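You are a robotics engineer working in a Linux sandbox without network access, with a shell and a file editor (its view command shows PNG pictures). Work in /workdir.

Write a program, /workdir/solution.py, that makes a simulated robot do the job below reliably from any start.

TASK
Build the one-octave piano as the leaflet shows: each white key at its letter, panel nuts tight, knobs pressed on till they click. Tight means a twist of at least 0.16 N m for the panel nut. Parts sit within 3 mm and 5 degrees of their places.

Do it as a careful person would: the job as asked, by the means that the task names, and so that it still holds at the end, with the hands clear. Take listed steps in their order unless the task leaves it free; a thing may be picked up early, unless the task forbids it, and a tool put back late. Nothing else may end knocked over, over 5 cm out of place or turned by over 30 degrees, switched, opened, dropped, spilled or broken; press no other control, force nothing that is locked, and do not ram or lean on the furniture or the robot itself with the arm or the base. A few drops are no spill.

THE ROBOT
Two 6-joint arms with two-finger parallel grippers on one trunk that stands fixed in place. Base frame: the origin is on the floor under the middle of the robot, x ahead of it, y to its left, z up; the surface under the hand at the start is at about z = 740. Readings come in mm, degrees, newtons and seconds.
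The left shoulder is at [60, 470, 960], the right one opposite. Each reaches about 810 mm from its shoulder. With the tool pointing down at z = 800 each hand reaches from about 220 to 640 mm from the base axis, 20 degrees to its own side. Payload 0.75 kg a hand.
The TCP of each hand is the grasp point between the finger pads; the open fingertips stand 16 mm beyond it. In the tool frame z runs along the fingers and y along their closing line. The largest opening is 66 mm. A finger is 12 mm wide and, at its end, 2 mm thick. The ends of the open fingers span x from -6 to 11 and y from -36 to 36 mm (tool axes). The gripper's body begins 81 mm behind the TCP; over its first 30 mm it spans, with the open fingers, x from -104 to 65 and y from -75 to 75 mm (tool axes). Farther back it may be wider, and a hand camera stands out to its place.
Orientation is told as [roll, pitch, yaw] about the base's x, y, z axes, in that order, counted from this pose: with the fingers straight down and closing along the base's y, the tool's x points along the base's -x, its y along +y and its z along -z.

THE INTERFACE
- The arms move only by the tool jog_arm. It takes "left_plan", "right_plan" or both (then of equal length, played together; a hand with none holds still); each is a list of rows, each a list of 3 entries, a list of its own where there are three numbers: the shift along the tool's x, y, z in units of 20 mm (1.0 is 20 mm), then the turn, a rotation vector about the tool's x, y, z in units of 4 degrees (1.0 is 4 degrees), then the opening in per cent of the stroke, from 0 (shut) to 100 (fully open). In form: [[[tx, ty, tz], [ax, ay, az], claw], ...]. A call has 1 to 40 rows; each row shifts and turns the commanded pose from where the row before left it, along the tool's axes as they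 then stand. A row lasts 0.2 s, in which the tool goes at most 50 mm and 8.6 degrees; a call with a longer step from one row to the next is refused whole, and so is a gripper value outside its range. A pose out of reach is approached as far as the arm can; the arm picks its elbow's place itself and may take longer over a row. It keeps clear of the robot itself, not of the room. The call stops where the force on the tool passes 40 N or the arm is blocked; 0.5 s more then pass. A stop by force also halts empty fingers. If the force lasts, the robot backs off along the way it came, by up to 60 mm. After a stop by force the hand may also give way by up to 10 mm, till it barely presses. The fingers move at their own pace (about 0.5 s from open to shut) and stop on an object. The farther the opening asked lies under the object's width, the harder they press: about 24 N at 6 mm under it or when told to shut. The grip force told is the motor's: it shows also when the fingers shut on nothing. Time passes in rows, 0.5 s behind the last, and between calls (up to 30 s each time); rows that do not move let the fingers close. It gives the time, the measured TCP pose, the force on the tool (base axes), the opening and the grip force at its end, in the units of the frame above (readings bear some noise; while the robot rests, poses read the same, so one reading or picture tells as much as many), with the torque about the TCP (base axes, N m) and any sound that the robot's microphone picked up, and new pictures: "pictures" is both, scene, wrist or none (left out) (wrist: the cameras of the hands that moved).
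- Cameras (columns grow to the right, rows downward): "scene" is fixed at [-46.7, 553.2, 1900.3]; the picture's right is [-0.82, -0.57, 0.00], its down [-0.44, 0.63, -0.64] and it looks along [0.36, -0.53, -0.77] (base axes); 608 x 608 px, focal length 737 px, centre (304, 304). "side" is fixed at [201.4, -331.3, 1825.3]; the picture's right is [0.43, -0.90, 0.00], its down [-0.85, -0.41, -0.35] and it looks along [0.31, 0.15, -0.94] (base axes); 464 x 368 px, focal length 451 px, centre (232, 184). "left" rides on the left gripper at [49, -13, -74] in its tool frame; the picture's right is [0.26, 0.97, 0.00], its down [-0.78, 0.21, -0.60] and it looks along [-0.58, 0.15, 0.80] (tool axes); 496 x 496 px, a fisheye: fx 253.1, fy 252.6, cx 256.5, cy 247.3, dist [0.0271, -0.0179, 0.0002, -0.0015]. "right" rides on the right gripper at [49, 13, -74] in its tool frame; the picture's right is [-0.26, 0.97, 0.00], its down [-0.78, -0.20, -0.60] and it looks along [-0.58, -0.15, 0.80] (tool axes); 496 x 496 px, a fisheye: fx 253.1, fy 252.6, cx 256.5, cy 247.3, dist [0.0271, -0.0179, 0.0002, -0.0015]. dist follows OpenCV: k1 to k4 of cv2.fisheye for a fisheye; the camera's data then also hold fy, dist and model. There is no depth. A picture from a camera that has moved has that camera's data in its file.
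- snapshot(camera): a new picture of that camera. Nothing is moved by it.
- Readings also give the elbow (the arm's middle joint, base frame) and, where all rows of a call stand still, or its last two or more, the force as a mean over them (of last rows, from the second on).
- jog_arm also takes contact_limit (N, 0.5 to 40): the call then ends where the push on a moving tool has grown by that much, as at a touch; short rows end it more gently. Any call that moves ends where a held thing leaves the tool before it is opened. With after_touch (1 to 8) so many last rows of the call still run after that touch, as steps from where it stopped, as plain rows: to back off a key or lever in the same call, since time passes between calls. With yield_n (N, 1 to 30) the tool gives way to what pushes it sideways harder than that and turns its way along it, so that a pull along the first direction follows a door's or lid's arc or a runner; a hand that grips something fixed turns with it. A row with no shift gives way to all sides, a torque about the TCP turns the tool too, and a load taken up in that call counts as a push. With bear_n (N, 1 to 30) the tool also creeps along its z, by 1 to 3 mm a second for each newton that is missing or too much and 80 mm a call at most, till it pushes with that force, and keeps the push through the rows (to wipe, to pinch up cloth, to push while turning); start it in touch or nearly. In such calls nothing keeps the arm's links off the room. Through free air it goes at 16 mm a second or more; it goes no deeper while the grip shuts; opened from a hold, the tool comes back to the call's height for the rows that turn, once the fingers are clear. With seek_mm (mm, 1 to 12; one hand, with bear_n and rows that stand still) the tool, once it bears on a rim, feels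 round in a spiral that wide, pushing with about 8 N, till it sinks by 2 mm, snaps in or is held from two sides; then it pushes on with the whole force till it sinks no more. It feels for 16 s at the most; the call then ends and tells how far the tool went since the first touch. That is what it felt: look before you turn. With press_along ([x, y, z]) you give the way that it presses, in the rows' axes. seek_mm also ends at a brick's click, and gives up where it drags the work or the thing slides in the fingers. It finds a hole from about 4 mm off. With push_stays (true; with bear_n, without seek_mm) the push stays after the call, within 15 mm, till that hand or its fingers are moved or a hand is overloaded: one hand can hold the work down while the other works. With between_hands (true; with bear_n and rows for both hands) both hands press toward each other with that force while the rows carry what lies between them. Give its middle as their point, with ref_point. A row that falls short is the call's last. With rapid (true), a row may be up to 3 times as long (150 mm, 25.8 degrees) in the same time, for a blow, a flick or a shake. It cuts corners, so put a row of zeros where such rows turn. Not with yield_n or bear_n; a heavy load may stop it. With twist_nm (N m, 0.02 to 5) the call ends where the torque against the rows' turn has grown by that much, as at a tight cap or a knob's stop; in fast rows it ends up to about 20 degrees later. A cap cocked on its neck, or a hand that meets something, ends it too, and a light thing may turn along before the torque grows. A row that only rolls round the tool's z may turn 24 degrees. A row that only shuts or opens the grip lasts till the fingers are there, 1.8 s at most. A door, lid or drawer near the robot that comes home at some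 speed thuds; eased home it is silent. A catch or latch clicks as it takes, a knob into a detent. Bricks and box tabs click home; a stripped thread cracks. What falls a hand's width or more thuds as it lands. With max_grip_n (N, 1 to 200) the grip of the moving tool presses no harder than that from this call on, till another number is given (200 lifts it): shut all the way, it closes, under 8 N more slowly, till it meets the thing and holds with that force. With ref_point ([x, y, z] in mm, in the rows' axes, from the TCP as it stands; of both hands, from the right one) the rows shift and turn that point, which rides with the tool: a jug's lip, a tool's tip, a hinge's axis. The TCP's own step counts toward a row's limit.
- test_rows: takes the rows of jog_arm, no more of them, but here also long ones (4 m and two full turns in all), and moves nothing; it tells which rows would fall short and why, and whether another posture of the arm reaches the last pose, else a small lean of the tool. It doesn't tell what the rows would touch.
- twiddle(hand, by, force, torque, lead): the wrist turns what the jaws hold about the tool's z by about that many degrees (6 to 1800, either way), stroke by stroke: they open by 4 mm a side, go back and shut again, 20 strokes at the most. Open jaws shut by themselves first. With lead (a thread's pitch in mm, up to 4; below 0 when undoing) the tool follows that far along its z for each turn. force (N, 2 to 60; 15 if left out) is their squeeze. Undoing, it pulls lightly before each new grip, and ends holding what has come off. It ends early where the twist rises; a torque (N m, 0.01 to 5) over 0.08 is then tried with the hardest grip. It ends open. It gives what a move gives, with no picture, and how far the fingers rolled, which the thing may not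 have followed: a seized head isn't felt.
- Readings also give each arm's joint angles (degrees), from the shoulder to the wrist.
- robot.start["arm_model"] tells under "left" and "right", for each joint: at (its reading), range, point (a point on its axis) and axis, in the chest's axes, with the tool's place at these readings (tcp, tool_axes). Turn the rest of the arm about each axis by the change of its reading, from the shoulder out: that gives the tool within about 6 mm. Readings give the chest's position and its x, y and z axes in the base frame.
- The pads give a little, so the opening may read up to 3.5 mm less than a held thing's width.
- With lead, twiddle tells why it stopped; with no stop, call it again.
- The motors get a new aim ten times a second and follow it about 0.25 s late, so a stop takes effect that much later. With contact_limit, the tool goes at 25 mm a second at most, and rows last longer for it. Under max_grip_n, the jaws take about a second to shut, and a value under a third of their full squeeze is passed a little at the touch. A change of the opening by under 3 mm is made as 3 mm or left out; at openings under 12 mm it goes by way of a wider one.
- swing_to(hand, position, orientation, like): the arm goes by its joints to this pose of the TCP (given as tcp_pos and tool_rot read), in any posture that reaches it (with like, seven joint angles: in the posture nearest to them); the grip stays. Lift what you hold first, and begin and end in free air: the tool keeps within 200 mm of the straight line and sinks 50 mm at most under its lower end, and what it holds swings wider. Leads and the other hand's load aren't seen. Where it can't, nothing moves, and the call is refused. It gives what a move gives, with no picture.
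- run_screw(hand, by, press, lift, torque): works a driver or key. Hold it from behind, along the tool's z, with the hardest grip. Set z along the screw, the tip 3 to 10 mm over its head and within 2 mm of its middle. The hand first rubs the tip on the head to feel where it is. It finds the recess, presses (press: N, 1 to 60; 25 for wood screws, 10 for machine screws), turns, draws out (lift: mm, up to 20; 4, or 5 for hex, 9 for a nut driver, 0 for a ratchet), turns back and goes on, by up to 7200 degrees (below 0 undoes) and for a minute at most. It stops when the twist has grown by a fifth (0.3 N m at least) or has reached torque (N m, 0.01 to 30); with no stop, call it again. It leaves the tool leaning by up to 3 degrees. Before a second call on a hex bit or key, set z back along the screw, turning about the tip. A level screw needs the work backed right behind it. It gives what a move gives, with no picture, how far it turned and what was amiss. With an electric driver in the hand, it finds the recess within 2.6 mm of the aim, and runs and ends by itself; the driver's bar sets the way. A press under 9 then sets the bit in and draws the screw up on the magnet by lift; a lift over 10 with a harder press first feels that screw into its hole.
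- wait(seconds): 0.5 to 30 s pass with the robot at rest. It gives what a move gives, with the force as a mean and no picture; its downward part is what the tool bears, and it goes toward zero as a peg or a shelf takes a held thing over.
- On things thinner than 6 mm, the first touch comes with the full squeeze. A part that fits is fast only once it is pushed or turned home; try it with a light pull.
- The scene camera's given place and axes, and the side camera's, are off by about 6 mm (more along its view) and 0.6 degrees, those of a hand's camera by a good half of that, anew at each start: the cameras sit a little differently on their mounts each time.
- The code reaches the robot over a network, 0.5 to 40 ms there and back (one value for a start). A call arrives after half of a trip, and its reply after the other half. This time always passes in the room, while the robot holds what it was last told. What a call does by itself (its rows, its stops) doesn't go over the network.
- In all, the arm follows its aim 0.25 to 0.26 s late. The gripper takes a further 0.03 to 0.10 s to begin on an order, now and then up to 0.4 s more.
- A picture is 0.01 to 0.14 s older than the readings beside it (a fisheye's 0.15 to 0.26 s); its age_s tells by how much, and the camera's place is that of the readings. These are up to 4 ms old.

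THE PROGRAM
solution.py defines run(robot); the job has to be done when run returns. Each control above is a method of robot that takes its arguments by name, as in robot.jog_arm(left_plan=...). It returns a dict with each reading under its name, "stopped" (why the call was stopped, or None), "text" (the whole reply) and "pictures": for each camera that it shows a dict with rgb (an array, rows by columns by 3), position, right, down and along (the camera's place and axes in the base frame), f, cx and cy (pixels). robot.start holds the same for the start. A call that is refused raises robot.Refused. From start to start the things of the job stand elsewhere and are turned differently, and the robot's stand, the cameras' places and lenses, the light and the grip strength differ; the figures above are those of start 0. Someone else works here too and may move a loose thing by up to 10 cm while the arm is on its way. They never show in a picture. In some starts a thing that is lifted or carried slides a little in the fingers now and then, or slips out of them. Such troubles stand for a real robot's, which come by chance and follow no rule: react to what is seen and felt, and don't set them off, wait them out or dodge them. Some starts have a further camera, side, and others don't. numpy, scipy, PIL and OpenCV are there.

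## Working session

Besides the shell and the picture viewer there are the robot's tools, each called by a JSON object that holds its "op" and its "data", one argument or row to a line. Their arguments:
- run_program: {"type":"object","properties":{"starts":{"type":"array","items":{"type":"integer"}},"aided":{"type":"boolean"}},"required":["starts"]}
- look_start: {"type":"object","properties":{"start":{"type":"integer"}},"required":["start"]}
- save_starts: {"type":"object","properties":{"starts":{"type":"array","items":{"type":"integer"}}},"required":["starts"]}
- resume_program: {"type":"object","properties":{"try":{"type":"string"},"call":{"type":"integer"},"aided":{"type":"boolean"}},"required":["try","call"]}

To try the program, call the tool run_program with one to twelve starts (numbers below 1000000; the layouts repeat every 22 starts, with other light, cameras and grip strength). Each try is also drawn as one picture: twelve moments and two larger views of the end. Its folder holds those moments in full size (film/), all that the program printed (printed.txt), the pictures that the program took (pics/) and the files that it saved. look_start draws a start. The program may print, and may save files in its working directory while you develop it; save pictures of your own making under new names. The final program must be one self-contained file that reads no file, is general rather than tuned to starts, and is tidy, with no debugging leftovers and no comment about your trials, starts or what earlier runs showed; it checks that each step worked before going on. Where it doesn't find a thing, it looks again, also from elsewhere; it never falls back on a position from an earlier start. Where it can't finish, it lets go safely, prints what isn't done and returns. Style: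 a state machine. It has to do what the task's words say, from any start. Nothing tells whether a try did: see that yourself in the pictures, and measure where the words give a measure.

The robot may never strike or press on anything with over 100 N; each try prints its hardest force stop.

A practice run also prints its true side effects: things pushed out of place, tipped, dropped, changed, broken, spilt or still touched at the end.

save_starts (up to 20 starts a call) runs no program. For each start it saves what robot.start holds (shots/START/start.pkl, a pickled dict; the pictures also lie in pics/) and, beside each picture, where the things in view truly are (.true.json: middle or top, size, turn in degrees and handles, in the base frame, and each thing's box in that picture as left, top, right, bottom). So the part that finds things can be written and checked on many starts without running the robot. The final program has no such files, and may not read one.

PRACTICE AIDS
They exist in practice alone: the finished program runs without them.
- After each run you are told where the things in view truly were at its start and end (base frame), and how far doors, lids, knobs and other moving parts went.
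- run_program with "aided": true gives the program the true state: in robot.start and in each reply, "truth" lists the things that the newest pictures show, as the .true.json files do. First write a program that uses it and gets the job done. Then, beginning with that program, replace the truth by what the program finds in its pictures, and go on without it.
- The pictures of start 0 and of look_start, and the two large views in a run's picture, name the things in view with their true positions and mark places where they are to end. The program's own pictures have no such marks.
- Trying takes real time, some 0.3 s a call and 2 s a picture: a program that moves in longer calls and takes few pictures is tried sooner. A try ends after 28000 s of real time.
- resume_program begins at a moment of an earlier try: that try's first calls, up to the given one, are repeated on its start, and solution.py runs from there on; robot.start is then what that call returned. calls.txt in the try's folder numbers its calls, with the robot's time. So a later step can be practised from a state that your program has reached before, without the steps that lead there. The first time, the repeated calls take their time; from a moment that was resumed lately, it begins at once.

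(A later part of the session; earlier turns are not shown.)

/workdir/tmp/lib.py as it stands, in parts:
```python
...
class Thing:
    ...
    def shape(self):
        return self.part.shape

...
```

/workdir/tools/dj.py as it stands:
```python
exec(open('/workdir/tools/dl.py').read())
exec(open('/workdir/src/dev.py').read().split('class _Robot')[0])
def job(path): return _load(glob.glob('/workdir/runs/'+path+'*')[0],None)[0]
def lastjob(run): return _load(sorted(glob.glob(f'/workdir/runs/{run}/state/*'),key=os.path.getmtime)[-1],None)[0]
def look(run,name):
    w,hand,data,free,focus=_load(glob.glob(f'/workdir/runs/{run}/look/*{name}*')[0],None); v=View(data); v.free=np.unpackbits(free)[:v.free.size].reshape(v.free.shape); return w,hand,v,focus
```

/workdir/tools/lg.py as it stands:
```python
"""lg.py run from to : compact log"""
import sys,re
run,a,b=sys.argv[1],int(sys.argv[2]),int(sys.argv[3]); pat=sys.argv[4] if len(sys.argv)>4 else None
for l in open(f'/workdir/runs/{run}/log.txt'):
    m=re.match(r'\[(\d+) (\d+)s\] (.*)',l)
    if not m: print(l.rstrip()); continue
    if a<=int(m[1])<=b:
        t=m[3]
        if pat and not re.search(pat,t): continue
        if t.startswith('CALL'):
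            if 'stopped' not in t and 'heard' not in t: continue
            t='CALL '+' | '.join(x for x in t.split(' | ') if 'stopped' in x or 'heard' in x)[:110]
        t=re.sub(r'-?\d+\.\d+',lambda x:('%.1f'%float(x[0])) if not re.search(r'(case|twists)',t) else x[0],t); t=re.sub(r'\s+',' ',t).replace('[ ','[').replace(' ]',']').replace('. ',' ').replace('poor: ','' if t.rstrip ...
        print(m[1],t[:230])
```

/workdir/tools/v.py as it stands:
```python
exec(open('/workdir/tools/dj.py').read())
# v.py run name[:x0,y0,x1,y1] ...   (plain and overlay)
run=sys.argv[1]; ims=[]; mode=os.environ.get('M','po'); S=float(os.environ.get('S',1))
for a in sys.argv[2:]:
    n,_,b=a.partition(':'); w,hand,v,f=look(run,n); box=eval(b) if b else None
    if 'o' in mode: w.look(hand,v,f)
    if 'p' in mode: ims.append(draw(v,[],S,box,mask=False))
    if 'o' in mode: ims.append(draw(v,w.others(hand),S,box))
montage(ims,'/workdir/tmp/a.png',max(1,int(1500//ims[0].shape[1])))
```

{"op": "run_program", "data": {
  "starts": [0,2,3,4,6,7,9,10,12,15,17,18],
  "aided": true
}}

```text
start 0: the program ran to its end; ended at 2052 s after 1183 calls; force stops 0; side effects: none; picture: runs/026_start0/film.png
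truly, at the start (base frame, mm): piano case middle [590.0, -127.0, 773.0], turned -92.0 degrees; contact board middle [455.0, -93.0, 745.0], turned -88.0 degrees; white piano key middle [570.0, -360.0, 752.0], turned -91.0 degrees; white piano key middle [406.0, 41.0, 752.0], turned -84.0 degrees; white piano key middle [626.0, 177.0, 752.0], turned -120.0 degrees; white piano key middle [608.0, -298.0, 752.0], turned -82.0 degrees; white piano key middle [425.0, -395.0, 752.0], turned -93.0 degrees; white piano key middle [630.0, 254.0, 752.0], turned -90.0 degrees; white piano key middle [405.0, -296.0, 752.0], turned 77.0 degrees; wide piano key middle [585.0, 40.0, 752.0], turned -98.0 degrees; black piano key middle [621.0, 91.0, 752.0], turned -88.0 degrees; black piano key middle [476.0, 97.0, 752.0], turned -98.0 degrees; black piano key middle [707.0, -425.0, 752.0], turned -55.0 degrees; black piano key middle [503.0, 217.0, 752.0], turned -72.0 degrees; black piano key middle [686.0, -522.0, 752.0], turned -10.0 degrees; top panel middle [366.0, -126.0, 758.0], turned -95.0 degrees
truly, at the end (base frame, mm): piano case middle [495.0, -161.0, 773.0], turned -93.0 degrees; contact board middle [463.0, -159.0, 755.0], turned -93.0 degrees; white piano key middle [489.0, -78.0, 772.0], turned -94.0 degrees; white piano key middle [487.0, -102.0, 772.0], turned -93.0 degrees; white piano key middle [486.0, -126.0, 772.0], turned -93.0 degrees; white piano key middle [485.0, -149.0, 772.0], turned -93.0 degrees; white piano key middle [484.0, -172.0, 772.0], turned -94.0 degrees; white piano key middle [483.0, -196.0, 772.0], turned -92.0 degrees; white piano key middle [481.0, -220.0, 772.0], turned -92.0 degrees; wide piano key middle [480.0, -243.0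, 772.0], turned -93.0 degrees; black piano key middle [504.0, -159.0, 772.0], turned -93.0 degrees; black piano key middle [469.0, -344.0, 752.0], turned 41.0 degrees; black piano key middle [508.0, -89.0, 772.0], turned -93.0 degrees; black piano key middle [506.0, -118.0, 772.0], turned -93.0 degrees; black piano key middle [504.0, -185.0, 772.0], turned -93.0 degrees; top panel middle [366.0, -126.0, 758.0], turned -95.0 degrees
black key 2: it does not go onto its pins
black key 2: it does not go onto its pins
black key 2: it does not go onto its pins
black key 2: it has slid in the fingers
black key 2: the fingers did not get down round the black key 2
black key 2: the fingers did not get down round the black key 2
black key 2: the fingers did not get down round the black key 2
black key 4: it does not go onto its pins
Not done: black key 5, top panel, left nut, right nut, red knob, yellow knob, green knob

start 2: the program ran to its end; ended at 2084 s after 1134 calls; force stops 0; side effects: none; picture: runs/026_start2/film.png
truly, at the start (base frame, mm): piano case middle [572.0, -159.0, 773.0], turned -87.0 degrees; contact board middle [395.0, -126.0, 745.0], turned -93.0 degrees; white piano key middle [565.0, -371.0, 752.0], turned -87.0 degrees; white piano key middle [369.0, 26.0, 752.0], turned -95.0 degrees; white piano key middle [533.0, 146.0, 752.0], turned -79.0 degrees; white piano key middle [551.0, -320.0, 752.0], turned -97.0 degrees; white piano key middle [392.0, -362.0, 752.0], turned -88.0 degrees; white piano key middle [743.0, 247.0, 752.0], turned -30.0 degrees; white piano key middle [351.0, -293.0, 752.0], turned -102.0 degrees; wide piano key middle [514.0, 16.0, 752.0], turned -115.0 degrees; black piano key middle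 [674.0, 77.0, 752.0], turned -65.0 degrees; black piano key middle [381.0, 73.0, 752.0], turned -84.0 degrees; black piano key middle [589.0, -412.0, 752.0], turned -84.0 degrees; black piano key middle [409.0, 185.0, 752.0], turned -162.0 degrees; black piano key middle [674.0, -550.0, 752.0], turned -43.0 degrees; top panel middle [303.0, -132.0, 758.0], turned -92.0 degrees
truly, at the end (base frame, mm): piano case middle [442.0, -209.0, 773.0], turned -98.0 degrees; contact board middle [410.0, -205.0, 755.0], turned -98.0 degrees; white piano key middle [443.0, -126.0, 772.0], turned -98.0 degrees; white piano key middle [439.0, -149.0, 772.0], turned -98.0 degrees; white piano key middle [436.0, -173.0, 772.0], turned -98.0 degrees; white piano key middle [433.0, -196.0, 772.0], turned -98.0 degrees; white piano key middle [430.0, -219.0, 772.0], turned -98.0 degrees; white piano key middle [426.0, -243.0, 772.0], turned -98.0 degrees; white piano key middle [423.0, -266.0, 772.0], turned -98.0 degrees; wide piano key middle [420.0, -289.0, 772.0], turned -98.0 degrees; black piano key middle [444.0, -260.0, 772.0], turned -97.0 degrees; black piano key middle [457.0, -166.0, 772.0], turned -98.0 degrees; black piano key middle [461.0, -138.0, 772.0], turned -98.0 degrees; black piano key middle [451.0, -207.0, 772.0], turned -98.0 degrees; black piano key middle [448.0, -234.0, 772.0], turned -98.0 degrees; top panel middle [495.0, -216.0, 790.0], turned -98.0 degrees
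black key 1: it has slid in the fingers
black key 2: it does not go onto its pins
The piano is built.

start 3: the program ran to its end; ended at 2084 s after 1206 calls; force stops 0; side effects: none; picture: runs/026_start3/film.png
truly, at the start (base frame, mm): piano case middle [636.0, -152.0, 773.0], turned -93.0 degrees; contact board middle [482.0, -124.0, 745.0], turned -96.0 degrees; white piano key middle [599.0, -367.0, 752.0], turned -96.0 degrees; white piano key middle [400.0, 27.0, 752.0], turned -109.0 degrees; white piano key middle [622.0, 164.0, 752.0], turned -97.0 degrees; white piano key middle [582.0, -314.0, 752.0], turned -93.0 degrees; white piano key middle [432.0, -369.0, 752.0], turned -95.0 degrees; white piano key middle [744.0, 245.0, 752.0], turned -20.0 degrees; white piano key middle [418.0, -321.0, 752.0], turned -87.0 degrees; wide piano key middle [616.0, 39.0, 752.0], turned -85.0 degrees; black piano key middle [592.0, 100.0, 752.0], turned -77.0 degrees; black piano key middle [480.0, 109.0, 752.0], turned -90.0 degrees; black piano key middle [719.0, -436.0, 752.0], turned 125.0 degrees; black piano key middle [449.0, 175.0, 752.0], turned -112.0 degrees; black piano key middle [601.0, -562.0, 752.0], turned 62.0 degrees; top panel middle [359.0, -169.0, 758.0], turned -94.0 degrees
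truly, at the end (base frame, mm): piano case middle [502.0, -185.0, 773.0], turned -86.0 degrees; contact board middle [470.0, -187.0, 755.0], turned -86.0 degrees; white piano key middle [484.0, -103.0, 772.0], turned -86.0 degrees; white piano key middle [487.0, -126.0, 772.0], turned -86.0 degrees; white piano key middle [488.0, -151.0, 772.0], turned -86.0 degrees; white piano key middle [489.0, -174.0, 772.0], turned -85.0 degrees; white piano key middle [492.0, -197.0, 772.0], turned -86.0 degrees; white piano key middle [494.0, -220.0, 772.0], turned -86.0 degrees; white piano key middle [495.0, -244.0, 772.0], turned -85.0 degrees; wide piano key middle [497.0, -268.0, 772.0], turned -86.0 degrees; black piano key middle [592.0, 100.0, 752.0], turned -77.0 degrees; black piano key middle [480.0, 109.0, 752.0], turned -90.0 degrees; black piano key middle [508.0, -140.0, 772.0], turned -86.0 degrees; black piano key middle [463.0, -374.0, 752.0], turned 39.0 degrees; black piano key middle [505.0, -111.0, 772.0], turned -86.0 degrees; top panel middle [359.0, -169.0, 758.0], turned -94.0 degrees
key D: the right arm was stopped (stopped in row 7 (right hand): the held thing left the tool; the commanded pose is now the measured one)
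black key 2: it does not go onto its pins
black key 2: it does not go onto its pins
black key 2: it has slid in the fingers
black key 2: it does not go onto its pins
black key 2: it does not go onto its pins
black key 2: it does not go onto its pins
black key 2: it does not go onto its pins
black key 2: it does not go onto its pins
black key 2: it does not go onto its pins
Not done: black key 2, black key 3, black key 4, black key 5, top panel, left nut, right nut, red knob, yellow knob, green knob

start 4: the program ran to its end; ended at 1914 s after 952 calls; force stops 4, the hardest at 52 N; side effects: none; picture: runs/026_start4/film.png
truly, at the start (base frame, mm): piano case middle [574.0, -155.0, 773.0], turned -95.0 degrees; contact board middle [422.0, -157.0, 745.0], turned -93.0 degrees; white piano key middle [548.0, -359.0, 752.0], turned -86.0 degrees; white piano key middle [391.0, 23.0, 752.0], turned -95.0 degrees; white piano key middle [538.0, 139.0, 752.0], turned -91.0 degrees; white piano key middle [546.0, -316.0, 752.0], turned -91.0 degrees; white piano key middle [398.0, -377.0, 752.0], turned -70.0 degrees; white piano key middle [565.0, 222.0, 752.0], turned 47.0 degrees; white piano key middle [352.0, -290.0, 752.0], turned -93.0 degrees; wide piano key middle [630.0, 38.0, 752.0], turned -79.0 degrees; black piano key middle [548.0, 96.0, 752.0], turned -99.0 degrees; black piano key middle [365.0, 86.0, 752.0], turned 84.0 degrees; black piano key middle [574.0, -448.0, 752.0], turned 43.0 degrees; black piano key middle [395.0, 167.0, 752.0], turned -118.0 degrees; black piano key middle [530.0, -545.0, 752.0], turned 172.0 degrees; top panel middle [316.0, -128.0, 758.0], turned -94.0 degrees
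truly, at the end (base frame, mm): piano case middle [450.0, -205.0, 773.0], turned -96.0 degrees; contact board middle [419.0, -201.0, 755.0], turned -96.0 degrees; white piano key middle [448.0, -122.0, 772.0], turned -96.0 degrees; white piano key middle [446.0, -145.0, 772.0], turned -97.0 degrees; white piano key middle [443.0, -168.0, 772.0], turned -97.0 degrees; white piano key middle [440.0, -192.0, 772.0], turned -97.0 degrees; white piano key middle [438.0, -215.0, 772.0], turned -97.0 degrees; white piano key middle [435.0, -239.0, 772.0], turned -97.0 degrees; white piano key middle [433.0, -262.0, 772.0], turned -97.0 degrees; wide piano key middle [430.0, -286.0, 772.0], turned -97.0 degrees; black piano key middle [454.0, -256.0, 772.0], turned -96.0 degrees; black piano key middle [464.0, -162.0, 772.0], turned -96.0 degrees; black piano key middle [457.0, -230.0, 772.0], turned -96.0 degrees; black piano key middle [459.0, -203.0, 772.0], turned -96.0 degrees; black piano key middle [467.0, -133.0, 772.0], turned -97.0 degrees; top panel middle [503.0, -212.0, 790.0], turned -96.0 degrees
black key 3: the right arm was stopped (stopped in row 3 (right hand): the force on the tool passed its limit at 40 N (the readings are from after the stop); the commanded pose is now the measured one)
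black key 3: the right arm was stopped (stopped in row 3 (right hand): the force on the tool passed its limit at 52 N (the readings are from after the stop); the commanded pose is now the measured one)
black key 3: the right arm was stopped (stopped in row 3 (right hand): the force on the tool passed its limit at 41 N (the readings are from after the stop); the commanded pose is now the measured one)
black key 3: the right arm was stopped (stopped in row 3 (right hand): the force on the tool passed its limit at 40 N (the readings are from after the stop); the commanded pose is now the measured one)
The piano is built.

start 6: the program ran to its end; ended at 2267 s after 1198 calls; force stops 0; side effects: none; picture: runs/026_start6/film.png
truly, at the start (base frame, mm): piano case middle [628.0, -118.0, 773.0], turned -91.0 degrees; contact board middle [498.0, -181.0, 745.0], turned -94.0 degrees; white piano key middle [572.0, -371.0, 752.0], turned -82.0 degrees; white piano key middle [413.0, 36.0, 752.0], turned -89.0 degrees; white piano key middle [631.0, 157.0, 752.0], turned -108.0 degrees; white piano key middle [646.0, -313.0, 752.0], turned -87.0 degrees; white piano key middle [423.0, -367.0, 752.0], turned -89.0 degrees; white piano key middle [643.0, 291.0, 752.0], turned 88.0 degrees; white piano key middle [420.0, -323.0, 752.0], turned -93.0 degrees; wide piano key middle [582.0, 35.0, 752.0], turned -96.0 degrees; black piano key middle [558.0, 85.0, 752.0], turned 96.0 degrees; black piano key middle [429.0, 77.0, 752.0], turned -84.0 degrees; black piano key middle [720.0, -464.0, 752.0], turned -40.0 degrees; black piano key middle [478.0, 184.0, 752.0], turned -176.0 degrees; black piano key middle [547.0, -539.0, 752.0], turned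 -168.0 degrees; top panel middle [364.0, -117.0, 758.0], turned -81.0 degrees
truly, at the end (base frame, mm): piano case middle [493.0, -260.0, 773.0], turned -92.0 degrees; contact board middle [461.0, -258.0, 755.0], turned -92.0 degrees; white piano key middle [484.0, -176.0, 772.0], turned -93.0 degrees; white piano key middle [484.0, -200.0, 772.0], turned -92.0 degrees; white piano key middle [483.0, -223.0, 772.0], turned -92.0 degrees; white piano key middle [482.0, -247.0, 772.0], turned -92.0 degrees; white piano key middle [482.0, -271.0, 772.0], turned -92.0 degrees; white piano key middle [481.0, -294.0, 772.0], turned -92.0 degrees; white piano key middle [480.0, -318.0, 772.0], turned -92.0 degrees; wide piano key middle [479.0, -341.0, 772.0], turned -92.0 degrees; black piano key middle [501.0, -283.0, 772.0], turned -92.0 degrees; black piano key middle [502.0, -256.0, 772.0], turned -92.0 degrees; black piano key middle [500.0, -310.0, 772.0], turned -92.0 degrees; black piano key middle [503.0, -215.0, 772.0], turned -92.0 degrees; black piano key middle [504.0, -186.0, 772.0], turned -92.0 degrees; top panel middle [545.0, -262.0, 790.0], turned -92.0 degrees
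black key 2: it does not go onto its pins
black key 2: it does not go onto its pins
black key 4: it does not go onto its pins
black key 4: it does not go onto its pins
The piano is built.

start 7: the program ran to its end; ended at 1949 s after 1032 calls; force stops 0; side effects: mon woofer1 tipped; mon woofer1 was pushed out of place; picture: runs/026_start7/film.png
truly, at the start (base frame, mm): piano case middle [591.0, -201.0, 773.0], turned -90.0 degrees; contact board middle [401.0, -196.0, 745.0], turned -84.0 degrees; white piano key middle [538.0, -417.0, 752.0], turned -91.0 degrees; white piano key middle [404.0, -12.0, 752.0], turned -92.0 degrees; white piano key middle [496.0, 108.0, 752.0], turned -100.0 degrees; white piano key middle [606.0, -361.0, 752.0], turned -93.0 degrees; white piano key middle [358.0, -414.0, 752.0], turned -96.0 degrees; white piano key middle [638.0, 198.0, 752.0], turned -10.0 degrees; white piano key middle [367.0, -346.0, 752.0], turned -74.0 degrees; wide piano key middle [572.0, -23.0, 752.0], turned -71.0 degrees; black piano key middle [584.0, 54.0, 752.0], turned -83.0 degrees; black piano key middle [352.0, 44.0, 752.0], turned -105.0 degrees; black piano key middle [532.0, -475.0, 752.0], turned 72.0 degrees; black piano key middle [482.0, 221.0, 752.0], turned 6.0 degrees; black piano key middle [502.0, -569.0, 752.0], turned -109.0 degrees; top panel middle [322.0, -174.0, 758.0], turned -90.0 degrees
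truly, at the end (base frame, mm): piano case middle [488.0, -262.0, 773.0], turned -85.0 degrees; contact board middle [456.0, -265.0, 755.0], turned -85.0 degrees; white piano key middle [470.0, -181.0, 772.0], turned -85.0 degrees; white piano key middle [472.0, -204.0, 772.0], turned -85.0 degrees; white piano key middle [475.0, -229.0, 772.0], turned -85.0 degrees; white piano key middle [477.0, -252.0, 772.0], turned -85.0 degrees; white piano key middle [479.0, -275.0, 772.0], turned -85.0 degrees; white piano key middle [481.0, -298.0, 772.0], turned -85.0 degrees; white piano key middle [483.0, -322.0, 772.0], turned -85.0 degrees; wide piano key middle [485.0, -346.0, 772.0], turned -85.0 degrees; black piano key middle [502.0, -311.0, 772.0], turned -86.0 degrees; black piano key middle [497.0, -259.0, 772.0], turned -85.0 degrees; black piano key middle [493.0, -217.0, 772.0], turned -85.0 degrees; black piano key middle [500.0, -285.0, 772.0], turned -85.0 degrees; black piano key middle [491.0, -189.0, 772.0], turned -85.0 degrees; top panel middle [541.0, -257.0, 790.0], turned -85.0 degrees
black key 2: it has slid in the fingers
yellow knob: it does not go onto its pins
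green knob: the fingers did not get down round the green knob
The piano is built.

start 9: the program ran to its end; ended at 1770 s after 896 calls; force stops 0; side effects: none; picture: runs/026_start9/film.png
truly, at the start (base frame, mm): piano case middle [530.0, -150.0, 773.0], turned -85.0 degrees; contact board middle [395.0, -124.0, 745.0], turned -90.0 degrees; white piano key middle [562.0, -377.0, 752.0], turned -84.0 degrees; white piano key middle [375.0, 19.0, 752.0], turned -90.0 degrees; white piano key middle [556.0, 140.0, 752.0], turned -83.0 degrees; white piano key middle [565.0, -316.0, 752.0], turned -83.0 degrees; white piano key middle [403.0, -363.0, 752.0], turned -86.0 degrees; white piano key middle [654.0, 279.0, 752.0], turned 136.0 degrees; white piano key middle [353.0, -308.0, 752.0], turned -93.0 degrees; wide piano key middle [614.0, 11.0, 752.0], turned -86.0 degrees; black piano key middle [633.0, 67.0, 752.0], turned -77.0 degrees; black piano key middle [440.0, 54.0, 752.0], turned -88.0 degrees; black piano key middle [686.0, -374.0, 752.0], turned -59.0 degrees; black piano key middle [369.0, 169.0, 752.0], turned -169.0 degrees; black piano key middle [664.0, -488.0, 752.0], turned -33.0 degrees; top panel middle [302.0, -153.0, 758.0], turned -83.0 degrees
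truly, at the end (base frame, mm): piano case middle [448.0, -208.0, 773.0], turned -87.0 degrees; contact board middle [416.0, -210.0, 755.0], turned -87.0 degrees; white piano key middle [433.0, -126.0, 772.0], turned -88.0 degrees; white piano key middle [434.0, -149.0, 772.0], turned -88.0 degrees; white piano key middle [436.0, -173.0, 772.0], turned -87.0 degrees; white piano key middle [436.0, -196.0, 772.0], turned -87.0 degrees; white piano key middle [438.0, -220.0, 772.0], turned -87.0 degrees; white piano key middle [439.0, -244.0, 772.0], turned -87.0 degrees; white piano key middle [440.0, -267.0, 772.0], turned -87.0 degrees; wide piano key middle [441.0, -291.0, 772.0], turned -87.0 degrees; black piano key middle [460.0, -258.0, 772.0], turned -87.0 degrees; black piano key middle [455.0, -163.0, 772.0], turned -87.0 degrees; black piano key middle [458.0, -231.0, 772.0], turned -87.0 degrees; black piano key middle [457.0, -204.0, 772.0], turned -87.0 degrees; black piano key middle [454.0, -134.0, 772.0], turned -88.0 degrees; top panel middle [500.0, -206.0, 790.0], turned -87.0 degrees
black key 3: it does not go onto its pins
The piano is built.

start 10: the program ran to its end; ended at 1872 s after 1031 calls; force stops 0; side effects: none; picture: runs/026_start10/film.png
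truly, at the start (base frame, mm): piano case middle [620.0, -125.0, 773.0], turned -89.0 degrees; contact board middle [467.0, -131.0, 745.0], turned -84.0 degrees; white piano key middle [634.0, -365.0, 752.0], turned -91.0 degrees; white piano key middle [443.0, 38.0, 752.0], turned -77.0 degrees; white piano key middle [664.0, 127.0, 752.0], turned -92.0 degrees; white piano key middle [652.0, -289.0, 752.0], turned -83.0 degrees; white piano key middle [484.0, -364.0, 752.0], turned -77.0 degrees; white piano key middle [597.0, 216.0, 752.0], turned -98.0 degrees; white piano key middle [455.0, -298.0, 752.0], turned -97.0 degrees; wide piano key middle [619.0, 42.0, 752.0], turned -97.0 degrees; black piano key middle [608.0, 87.0, 752.0], turned -92.0 degrees; black piano key middle [482.0, 104.0, 752.0], turned -68.0 degrees; black piano key middle [618.0, -444.0, 752.0], turned -110.0 degrees; black piano key middle [382.0, 175.0, 752.0], turned -96.0 degrees; black piano key middle [609.0, -534.0, 752.0], turned -59.0 degrees; top panel middle [367.0, -137.0, 758.0], turned -94.0 degrees
truly, at the end (base frame, mm): piano case middle [494.0, -233.0, 773.0], turned -94.0 degrees; contact board middle [462.0, -230.0, 755.0], turned -94.0 degrees; white piano key middle [489.0, -149.0, 772.0], turned -94.0 degrees; white piano key middle [488.0, -173.0, 772.0], turned -94.0 degrees; white piano key middle [486.0, -196.0, 772.0], turned -95.0 degrees; white piano key middle [485.0, -220.0, 772.0], turned -94.0 degrees; white piano key middle [482.0, -243.0, 772.0], turned -94.0 degrees; white piano key middle [480.0, -267.0, 772.0], turned -95.0 degrees; white piano key middle [479.0, -290.0, 772.0], turned -95.0 degrees; wide piano key middle [478.0, -314.0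, 772.0], turned -95.0 degrees; black piano key middle [499.0, -283.0, 772.0], turned -94.0 degrees; black piano key middle [502.0, -257.0, 772.0], turned -94.0 degrees; black piano key middle [509.0, -160.0, 772.0], turned -94.0 degrees; black piano key middle [503.0, -230.0, 772.0], turned -95.0 degrees; black piano key middle [506.0, -188.0, 772.0], turned -94.0 degrees; top panel middle [547.0, -237.0, 790.0], turned -94.0 degrees
black key 2: it does not go onto its pins
Not done: left nut, right nut, red knob, yellow knob, green knob

start 12: the program ran to its end; ended at 218 s after 82 calls; force stops 0; side effects: none; picture: runs/026_start12/film.png
truly, at the start (base frame, mm): piano case middle [615.0, -140.0, 773.0], turned 89.0 degrees; contact board middle [463.0, -135.0, 745.0], turned -83.0 degrees; white piano key middle [567.0, -371.0, 752.0], turned -91.0 degrees; white piano key middle [399.0, 53.0, 752.0], turned -91.0 degrees; white piano key middle [650.0, 158.0, 752.0], turned -95.0 degrees; white piano key middle [580.0, -300.0, 752.0], turned -80.0 degrees; white piano key middle [379.0, -364.0, 752.0], turned -89.0 degrees; white piano key middle [732.0, 249.0, 752.0], turned 127.0 degrees; white piano key middle [435.0, -316.0, 752.0], turned -89.0 degrees; wide piano key middle [580.0, 18.0, 752.0], turned -87.0 degrees; black piano key middle [648.0, 70.0, 752.0], turned -78.0 degrees; black piano key middle [489.0, 149.0, 752.0], turned 89.0 degrees; black piano key middle [691.0, -390.0, 752.0], turned 177.0 degrees; black piano key middle [493.0, 224.0, 752.0], turned -84.0 degrees; black piano key middle [601.0, -565.0, 752.0], turned -78.0 degrees; top panel middle [356.0, -166.0, 758.0], turned -78.0 degrees
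truly, at the end (base frame, mm): piano case middle [578.0, -152.0, 773.0], turned 93.0 degrees; contact board middle [610.0, -150.0, 755.0], turned 93.0 degrees; white piano key middle [567.0, -371.0, 752.0], turned -91.0 degrees; white piano key middle [399.0, 53.0, 752.0], turned -91.0 degrees; white piano key middle [650.0, 158.0, 752.0], turned -95.0 degrees; white piano key middle [580.0, -300.0, 752.0], turned -80.0 degrees; white piano key middle [379.0, -364.0, 752.0], turned -89.0 degrees; white piano key middle [732.0, 249.0, 752.0], turned 127.0 degrees; white piano key middle [435.0, -316.0, 752.0], turned -89.0 degrees; wide piano key middle [580.0, 18.0, 752.0], turned -87.0 degrees; black piano key middle [648.0, 70.0, 752.0], turned -78.0 degrees; black piano key middle [489.0, 149.0, 752.0], turned 89.0 degrees; black piano key middle [691.0, -390.0, 752.0], turned 177.0 degrees; black piano key middle [493.0, 224.0, 752.0], turned -84.0 degrees; black piano key middle [601.0, -565.0, 752.0], turned -78.0 degrees; top panel middle [356.0, -166.0, 758.0], turned -78.0 degrees
Not done: contact board, key C, key D, key E, key F, key G, key A, key B, wide key C, black key 1, black key 2, black key 3, black key 4, black key 5, top panel, left nut, right nut, red knob, yellow knob, green knob

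start 15: the program ran to its end; ended at 511 s after 226 calls; force stops 0; side effects: none; picture: runs/026_start15/film.png
truly, at the start (base frame, mm): piano case middle [609.0, -145.0, 773.0], turned -98.0 degrees; contact board middle [460.0, -193.0, 745.0], turned -95.0 degrees; white piano key middle [664.0, -408.0, 752.0], turned -99.0 degrees; white piano key middle [435.0, 32.0, 752.0], turned 90.0 degrees; white piano key middle [587.0, 129.0, 752.0], turned -93.0 degrees; white piano key middle [612.0, -318.0, 752.0], turned -75.0 degrees; white piano key middle [429.0, -370.0, 752.0], turned 86.0 degrees; white piano key middle [583.0, 224.0, 752.0], turned 112.0 degrees; white piano key middle [423.0, -315.0, 752.0], turned -90.0 degrees; wide piano key middle [636.0, 34.0, 752.0], turned -91.0 degrees; black piano key middle [642.0, 86.0, 752.0], turned -94.0 degrees; black piano key middle [434.0, 85.0, 752.0], turned -103.0 degrees; black piano key middle [668.0, -476.0, 752.0], turned 53.0 degrees; black piano key middle [453.0, 196.0, 752.0], turned -9.0 degrees; black piano key middle [553.0, -549.0, 752.0], turned 159.0 degrees; top panel middle [365.0, -159.0, 758.0], turned -87.0 degrees
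truly, at the end (base frame, mm): piano case middle [609.0, -145.0, 773.0], turned -98.0 degrees; contact board middle [487.0, -235.0, 752.0], turned 77.0 degrees; white piano key middle [664.0, -408.0, 752.0], turned -99.0 degrees; white piano key middle [435.0, 32.0, 752.0], turned 90.0 degrees; white piano key middle [587.0, 129.0, 752.0], turned -93.0 degrees; white piano key middle [612.0, -318.0, 752.0], turned -75.0 degrees; white piano key middle [429.0, -370.0, 752.0], turned 86.0 degrees; white piano key middle [583.0, 224.0, 752.0], turned 112.0 degrees; white piano key middle [453.0, -299.0, 752.0], turned -92.0 degrees; wide piano key middle [636.0, 34.0, 752.0], turned -91.0 degrees; black piano key middle [642.0, 86.0, 752.0], turned -94.0 degrees; black piano key middle [434.0, 85.0, 752.0], turned -103.0 degrees; black piano key middle [668.0, -476.0, 752.0], turned 53.0 degrees; black piano key middle [453.0, 196.0, 752.0], turned -9.0 degrees; black piano key middle [553.0, -549.0, 752.0], turned 159.0 degrees; top panel middle [365.0, -159.0, 758.0], turned -87.0 degrees
contact board: it has slid in the fingers
contact board: it has slid in the fingers
contact board: the fingers did not get down round the contact board
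contact board: the fingers did not get down round the contact board
contact board: the fingers did not get down round the contact board
contact board: the fingers did not get down round the contact board
contact board: the fingers did not get down round the contact board
contact board: the fingers did not get down round the contact board
Not done: contact board, key C, key D, key E, key F, key G, key A, key B, wide key C, black key 1, black key 2, black key 3, black key 4, black key 5, top panel, left nut, right nut, red knob, yellow knob, green knob

start 17: the program ran to its end; ended at 2182 s after 1096 calls; force stops 0; side effects: none; picture: runs/026_start17/film.png
truly, at the start (base frame, mm): piano case middle [610.0, -117.0, 773.0], turned 86.0 degrees; contact board middle [455.0, -136.0, 745.0], turned 99.0 degrees; white piano key middle [585.0, -368.0, 752.0], turned -83.0 degrees; white piano key middle [429.0, 43.0, 752.0], turned -90.0 degrees; white piano key middle [587.0, 165.0, 752.0], turned -65.0 degrees; white piano key middle [590.0, -311.0, 752.0], turned 91.0 degrees; white piano key middle [411.0, -375.0, 752.0], turned -100.0 degrees; white piano key middle [677.0, 274.0, 752.0], turned -115.0 degrees; white piano key middle [415.0, -304.0, 752.0], turned -99.0 degrees; wide piano key middle [624.0, 44.0, 752.0], turned -85.0 degrees; black piano key middle [633.0, 92.0, 752.0], turned -85.0 degrees; black piano key middle [438.0, 94.0, 752.0], turned -93.0 degrees; black piano key middle [598.0, -421.0, 752.0], turned -106.0 degrees; black piano key middle [445.0, 184.0, 752.0], turned -99.0 degrees; black piano key middle [535.0, -543.0, 752.0], turned 18.0 degrees; top panel middle [349.0, -130.0, 758.0], turned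 -90.0 degrees
truly, at the end (base frame, mm): piano case middle [490.0, -172.0, 773.0], turned 96.0 degrees; contact board middle [522.0, -168.0, 755.0], turned 96.0 degrees; white piano key middle [509.0, -253.0, 772.0], turned 95.0 degrees; white piano key middle [507.0, -229.0, 772.0], turned 96.0 degrees; white piano key middle [504.0, -206.0, 772.0], turned 96.0 degrees; white piano key middle [502.0, -182.0, 772.0], turned 97.0 degrees; white piano key middle [500.0, -159.0, 772.0], turned 96.0 degrees; white piano key middle [497.0, -136.0, 772.0], turned 96.0 degrees; white piano key middle [494.0, -112.0, 772.0], turned 96.0 degrees; wide piano key middle [492.0, -88.0, 772.0], turned 96.0 degrees; black piano key middle [476.0, -122.0, 772.0], turned 96.0 degrees; black piano key middle [478.0, -149.0, 772.0], turned 96.0 degrees; black piano key middle [485.0, -217.0, 772.0], turned 95.0 degrees; black piano key middle [481.0, -176.0, 772.0], turned 96.0 degrees; black piano key middle [488.0, -246.0, 772.0], turned 96.0 degrees; top panel middle [437.0, -177.0, 790.0], turned 96.0 degrees
wide key C: the fingers did not get down round the wide key C
black key 1: it does not go onto its pins
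black key 2: it does not go onto its pins
The piano is built.

start 18: the program ran to its end; ended at 200 s after 68 calls; force stops 0; side effects: none; picture: runs/026_start18/film.png
truly, at the start (base frame, mm): piano case middle [593.0, -129.0, 773.0], turned 82.0 degrees; contact board middle [456.0, -150.0, 745.0], turned -91.0 degrees; white piano key middle [623.0, -377.0, 752.0], turned -88.0 degrees; white piano key middle [431.0, 52.0, 752.0], turned -88.0 degrees; white piano key middle [612.0, 149.0, 752.0], turned -99.0 degrees; white piano key middle [600.0, -309.0, 752.0], turned -76.0 degrees; white piano key middle [428.0, -398.0, 752.0], turned -103.0 degrees; white piano key middle [726.0, 245.0, 752.0], turned 178.0 degrees; white piano key middle [408.0, -311.0, 752.0], turned -92.0 degrees; wide piano key middle [610.0, 30.0, 752.0], turned -94.0 degrees; black piano key middle [580.0, 93.0, 752.0], turned -107.0 degrees; black piano key middle [405.0, 97.0, 752.0], turned -90.0 degrees; black piano key middle [610.0, -444.0, 752.0], turned -104.0 degrees; black piano key middle [479.0, 140.0, 752.0], turned -83.0 degrees; black piano key middle [523.0, -550.0, 752.0], turned 69.0 degrees; top panel middle [371.0, -151.0, 758.0], turned -98.0 degrees
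truly, at the end (base frame, mm): piano case middle [567.0, -147.0, 773.0], turned 90.0 degrees; contact board middle [456.0, -150.0, 745.0], turned -91.0 degrees; white piano key middle [623.0, -377.0, 752.0], turned -88.0 degrees; white piano key middle [431.0, 52.0, 752.0], turned -88.0 degrees; white piano key middle [612.0, 149.0, 752.0], turned -99.0 degrees; white piano key middle [600.0, -309.0, 752.0], turned -76.0 degrees; white piano key middle [428.0, -398.0, 752.0], turned -103.0 degrees; white piano key middle [726.0, 245.0, 752.0], turned 178.0 degrees; white piano key middle [408.0, -311.0, 752.0], turned -92.0 degrees; wide piano key middle [610.0, 30.0, 752.0], turned -94.0 degrees; black piano key middle [580.0, 93.0, 752.0], turned -107.0 degrees; black piano key middle [405.0, 97.0, 752.0], turned -90.0 degrees; black piano key middle [610.0, -444.0, 752.0], turned -104.0 degrees; black piano key middle [479.0, 140.0, 752.0], turned -83.0 degrees; black piano key middle [523.0, -550.0, 752.0], turned 69.0 degrees; top panel middle [371.0, -151.0, 758.0], turned -98.0 degrees
Not done: contact board, key C, key D, key E, key F, key G, key A, key B, wide key C, black key 1, black key 2, black key 3, black key 4, black key 5, top panel, left nut, right nut, red knob, yellow knob, green knob
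```

```bash
cd /workdir; python tools/st.py 026 | cut -c1-800
```

```text
start0 1183/2052s  real 2286 s, cpu 180 s :: board pull pull C D > E > F*2 G*3 > A B > W b1 > b2*2 b2 b2*6 {540 it does not go onto its pins} > [551 -black key 2] > b2 b2*6 {649 it does not go onto its pins} > [659 -black key 2] b2 b2*2 b2 b2*6 {792 it does not go onto its pins} > b2 b2*5 {869 it has slid in fingers} > {894 fingers did not get down round black key 2} {910 fingers did not get down round black key 2} {926 fingers did not get down round black key 2} b2*4 [983 -black key 3] > b3 > b4 b4*6 {1120 it does not go onto its pins} > b4 b4
start2 1134/2084s  real 2279 s, cpu 136 s :: board pull C D > E F F G > A B > W*5 pull b1 b1*3 {440 it has slid in fingers} > b1 b2*3 b2*6 {563 it does not go onto its pins} > b2 > b3*2 b3 b3 b3 > b4 > b5 pull panel leftN tw0.23 > rightN tw0.19 tw0.23 red yellow > green
start3 1206/2084s  real 2491 s, cpu 183 s :: pull board pull pull C D {135 (held thing left tool} FIND137 D > E F F F F F F F G > A B > W > b1 > b2*6 {645 it does not go onto its pins} > b2*2 b2*6 {734 it does not go onto its pins} > [745 -black key 2] > b2*2 {787 it has slid in fingers} > b2*6 {847 it does not go onto its pins} > b2*6 {907 it does not go onto its pins} > b2 b2 b2*6 {1017 it does not go onto its pins} > b2*6 {1081 it does not go onto its pins} > b2*6 {1141 it does not go onto its pins} > b2*6 {1201 it does not go onto its pins}
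start4 952/1914s  real 2145 s, cpu 135 s :: board pull pull C D > E F G*2 > A B > W [350 -black key 1] b1 > b2 > b3 b3*4 {502 (force on tool passed its limit at 40 N (rea} > {507 (force on tool passed its limit at 52 N (rea} [508 -case -contact board -key C -key F -key G -key D -key B -key A -key E -wide key C -black key 2 +black key 4 -black key 1] > {513 (force on tool passed its limit at 41 N (rea} > {520 (force on tool passed its limit at 40 N (rea} > FIND531 b3 b4 > b5 pull panel*2 leftN tw0.24 rightN tw0.26 red yellow > green
start6 1198/2268s  real 2640 s, cpu 142 s :: pull board pull pull C D*2 > E > F G > A B > W b1 > b2*6 {468 it does not go onto its pins} > b2*6 {528 it does not go onto its pins} > b2*6 > b3 > b4*6 {709 it does not go onto its pins} > b4*6 {769 it does not go onto its pins} > b4 > b5 pull pull pull panel leftN tw0.11 tw0.21 > rightN tw0.23 red yellow > green
start7 1032/1949s  real 2286 s, cpu 120 s :: [19 -black key 4] board pull C [95 -key F] D > E FIND163 > F F G > A B > W pull b1 b2 b2*2 b2*4 {498 it has slid in fingers} > b2 b3 > b4 > b5 pull panel leftN tw0.24 rightN tw0.27 red yellow*6 {934 it does not go onto its pins} > yellow {985 fingers did not get down round green knob} > green
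start9 896/1770s  real 2025 s, cpu 101 s :: board pull C D > E F G > A B > W b1 b2 > b3*6 {444 it does not go onto its pins} > b3 > b4 > b5 pull pull panel leftN tw0.27 rightN tw0.26 red yellow > green
start10 1031/1872s  real 1990 s, cpu 131 s :: pull board pull C D > E*2 > F*2 F F F F F F*2 F F F G > A B > [609 -wide key C] FIND609 [612 -wide key C] FIND612 > W pull b1 b2 b2 b2*6 {804 it does not go onto its pins} > b2 > b3*2 > b4 > b5 pull panel
start12 82/218s  real 309 s, cpu 38 s :: pull board
start15 226/511s  real 658 s, cpu 57 s :: board*2 {61 it has slid in fingers} > board {88 it has slid in fingers} > [98 -contact board] FIND98 {113 fingers did not get down round contact board} {131 fingers did not get down round contact board} {147 fingers did not get down round contact board} [150 -contact board] FIND150 [152 -contact board] FIND152 {170 fingers did not get down round contact board} [173 -contact board] FIND173 [175 -contact board] FIND175 [177 -contact board] FIND177 {195 fingers did not get down round contact board} {211 fingers did not get down round contact board} [213 -contact board] FIND213 [217 -contact board] FIND217 [219 -contact board] FIND219
start17 1096/2182s  real 2268 s, cpu 134 s :: pull board pull C > D > E F G [241 -wide key C] > A pull B [340 -wide key C] FIND340 {361 fingers did not get down round wide key C} > W b1*6 {458 it does not go onto its pins} > b1*2 b2 b2*6 {589 it does not go onto its pins} > b2 > b3 > b4 > b5 panel leftN tw0.26 rightN tw0.22 red*4 yellow > green
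start18 68/200s  real 307 s, cpu 40 s :: pull pull
```

```bash
cd /workdir; python tools/lg.py 026_start3 560 625 'look|socket|in hand|PICK|seated| h 8| h 11' | cut -c1-130 | head -50;  python tools/lg.py 026_start6 410 450 'socket|PICK|seated| h 8| h 11' | cut -c1-130 | head -20
```

```text
560  h 8.6 [0.5 1.8 0 0.5 1.8 -0.0] [-6.9 -5 -0.5] 10.1
560 look 0560_132 r 0.3s jump 0.2 case 0.80/892 black key 1 0.54/60 
560  in hand [-1.4 -1.0 1.8 1.0 -0.6 0.1] to seat [0.6 1.8 8.4 0.2 -0.1 -0.1]
560  sockets [0.7 1.8 8.6 0.6 1.8 8.4]
566 look 0566_133 r 0.3s jump 0.3 case 0.80/842 black key 1 0.46/58 
566  in hand [-1.3 -1.0 1.7 1.1 -0.3 0.1] to seat [1.3 1.6 0.2 -0.2 -0.0 -0.0]
566  sockets [1.3 1.6 0.1 1.3 1.6 0.3]
570 look 0570_134 r 0.4s jump 0.2 case 0.74/1386 black key 1 0.53/99 
570  seated [-0.9 -0.4 0.9 0.2 2.5 1.6] 0.5/99
570 PICK black key 2 right tip [0 32 4.7] lean -20 head -90 span 12 open 24 [590 -425.]
571 look 0571_135 r 0.2s jump 0.5 case 0.58/70 black key 2 0.45/100 
581 look 0581_136 r 0.2s jump 0.3 case 0.58/53 black key 2 0.57/102 
581  in hand [0.2 -1 -0.3 0.6 -0.3 0.0] to seat [290.9 54.9 10.0 1.0 0.2 122.9]
587 PICK black key 2 right tip [0 0 14.9] lean 5 head -90 span 10 open 22 
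588 look 0588_137 r 0.2s jump 0.8 case 0.63/808 black key 2 0.44/93 
603 look 0603_138 r 0.3s jump 0.3 case 0.74/1107 black key 2 0.52/66 poor:black key 1 0.14/87
603  in hand [-0.1 -0.1 -2.6 -0.9 0.8 0.1] to seat [-0.8 8.1 24.2 0.7 -1.9 -2.3]
605 look 0605_139 r 0.6s jump 0.2 case 0.74/1103 black key 2 0.58/62 poor:black key 1 0.18/91
605  in hand [-1.1 -1.1 -0.6 1.2 -0.7 -0.2] to seat [-1.8 14.1 22.4 3.4 -2.0 -2.3]
607  h 11.6 [-4.9 13.2 15.2 -7.2 13.2 14.] [-3 -1.6 0.3] 10.8
609  h 8.6 [-4.8 13.1 17.6 -7.1 13.1 16.4] [-5 -3.3 0.3] 10.8
609 look 0609_140 r 0.4s jump 0.3 case 0.74/1122 black key 2 0.49/60 poor:black key 1 0.23/86
609  in hand [-1.2 -1.1 -0.7 1.2 -0.7 -0.1] to seat [-6.2 13.0 25.2 1.3 0.8 -2.7]
609  sockets [-4.5 12.9 26.0 -6.8 13.0 24.9]
610 look 0610_141 r 0.3s jump 0.3 case 0.73/1180 black key 2 0.66/60 poor:black key 1 0.28/97
610  in hand [-1.1 -1.2 -0.6 1.3 -0.7 -0.1] to seat [-1.7 11.5 31.3 3.5 -0.5 -2.5]
612 look 0612_142 r 0.3s jump 0.0 case 0.73/1221 black key 2 0.55/58 poor:black key 1 0.32/90
612  in hand [-1.1 -1.2 -0.6 1.2 -0.6 -0.1] to seat [-7.0 14.2 37.4 3.1 1.0 -2.4]
614  h 11.6 [-4.3 13.4 12.7 -6.6 13.4 11.6] [5.8 3.2 2.5] 10.8
616  h 8.6 [-4.8 14 15.8 -7 14.1 14.4] [3.5 2.5 3.2] 10.8
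616 look 0616_143 r 0.3s jump 0.2 case 0.73/1102 black key 2 0.50/60 poor:black key 1 0.23/92
616  in hand [-1.1 -1.2 -0.6 1.2 -0.8 -0.0] to seat [-6.4 14.2 23.6 1.9 1.1 -2.6]
616  sockets [-4.7 14.2 24.8 -7.0 14.2 23.2]
617 look 0617_144 r 0.3s jump 0.1 case 0.74/1171 black key 2 0.66/60 poor:black key 1 0.28/93
617  in hand [-1.1 -1.2 -0.5 1.2 -0.8 -0.0] to seat [-2.1 11.2 31.1 3.3 -0.5 -2.3]
619 look 0619_145 r 0.3s jump 0.2 case 0.73/1243 black key 2 0.56/60 poor:black key 1 0.31/95
619  in hand [-1.1 -1.2 -0.4 1.2 -0.7 -0.1] to seat [-6.3 14.1 37.5 2.9 1.1 -2.5]
621  h 11.6 [-5.1 12.9 12.6 -6.9 12.9 11.4] [0 0 2.6] 10.8
623  h 8.6 [-5.2 13.7 15.9 -7.0 13.7 14.5] [4.2 2.6 3.4] 10.8
623 look 0623_146 r 0.3s jump 0.2 case 0.74/1110 black key 2 0.51/61 poor:black key 1 0.26/87
623  in hand [-1.1 -1.2 -0.5 1.2 -1.0 0.0] to seat [-5.7 14 23.5 1.9 1.2 -2.0]
623  sockets [-4.4 14.0 24.8 -6.2 14.0 23.0]
624 look 0624_147 r 0.3s jump 0.2 case 0.74/1188 black key 2 0.62/59 poor:black key 1 0.28/93
624  in hand [-1.1 -1.2 -0.6 1.2 -1.0 0.1] to seat [-2.5 11.7 31.8 3.4 -0.3 -2.5]
415 PICK black key 2 right tip [0 0 15.8] lean 15 head -90 span 10 open 22 
430  h 11.6 [-0.2 1 4 -0.4 1 3.8] [-7.2 -4.4 4.6] 10.0
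432  h 8.6 [-0.9 0.4 4.7 -1.1 0.4 4.6] [-6.2 -3 9.8] 10.0
432  sockets [-0.5 -1.5 15.4 -1.3 -1.5 12.8]
437  h 11.6 [-0.5 1.4 4.9 -0.6 1.4 4.5] [-4.1 -3.3 4.6] 10.0
439  h 8.6 [-0.6 2.4 7.8 -0.5 2.4 7.2] [-0.8 -0.5 7.3] 10.0
439  sockets [-0.9 2.5 16.0 -0.8 2.5 15.5]
444  h 11.6 [0.1 0.9 3.7 0.1 0.9 3.5] [-5.2 -4.8 4.6] 10.0
446  h 8.6 [-1.2 2.9 6.7 -1.3 2.9 6.0] [0.8 1.2 7.2] 10.0
446  sockets [-0.6 2.6 15.2 -0.7 2.6 14.5]
```

```bash
cd /workdir; M=p S=1.5 python tools/v.py 026_start3 0570_:80,0,400,330 0603_:80,0,400,330 0609_:80,0,400,330; cp tmp/a.png tmp/b.png; python tools/lg.py 026_start6 405 434 'look|seated|in hand' | cut -c1-130;  M=po S=2 python tools/v.py 026_start6 0432_:80,0,440,330; python - <<'EOF'
import cv2,numpy as np
a,b=cv2.imread('/workdir/tmp/b.png'),cv2.imread('/workdir/tmp/a.png'); w=max(a.shape[1],b.shape[1])
cv2.imwrite('/workdir/tmp/a.png',np.vstack([np.pad(x,((0,0),(0,w-x.shape[1]),(0,0))) for x in (a,b)]))
EOF
```

```text
409 look 0409_098 l 0.1s jump 0.6 case 0.54/70 black key 2 0.56/40 
409  in hand [0.1 -0 -0.4 0.1 0.2 0.2] to seat [-232.9 -131.0 11.8 -0.1 -0.0 79.1]
417 look 0417_099 r 0.1s jump 0.9 case 0.00/0 black key 2 0.60/100 
426 look 0426_100 r 0.4s jump 0.4 case 0.80/1186 black key 2 0.50/70 
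426  in hand [-0.5 -0.1 -0.5 -0.7 0.9 0.5] to seat [1.3 0.8 32.1 2.1 1.2 -0.4]
428 look 0428_101 r 0.6s jump 0.3 case 0.80/1063 black key 2 0.61/65 
428  in hand [2.0 -0.4 -2.5 2.6 -2.8 -0.8] to seat [1.7 -1.6 21.9 5.1 -3.5 0.3]
432 look 0432_102 r 0.6s jump 0.4 case 0.80/900 black key 2 0.72/63 
432  in hand [4.4 -0.4 -2.7 2.7 -5.7 -0.3] to seat [-1.1 -1.5 13.5 3.0 0.0 -0.8]
433 look 0433_103 r 0.3s jump 0.4 case 0.80/1079 black key 2 0.60/61 
433  in hand [4.3 -0.4 -3.0 2.7 -5.7 -0.2] to seat [-0.6 -0.1 26.9 3.0 -0.6 -0.5]
```

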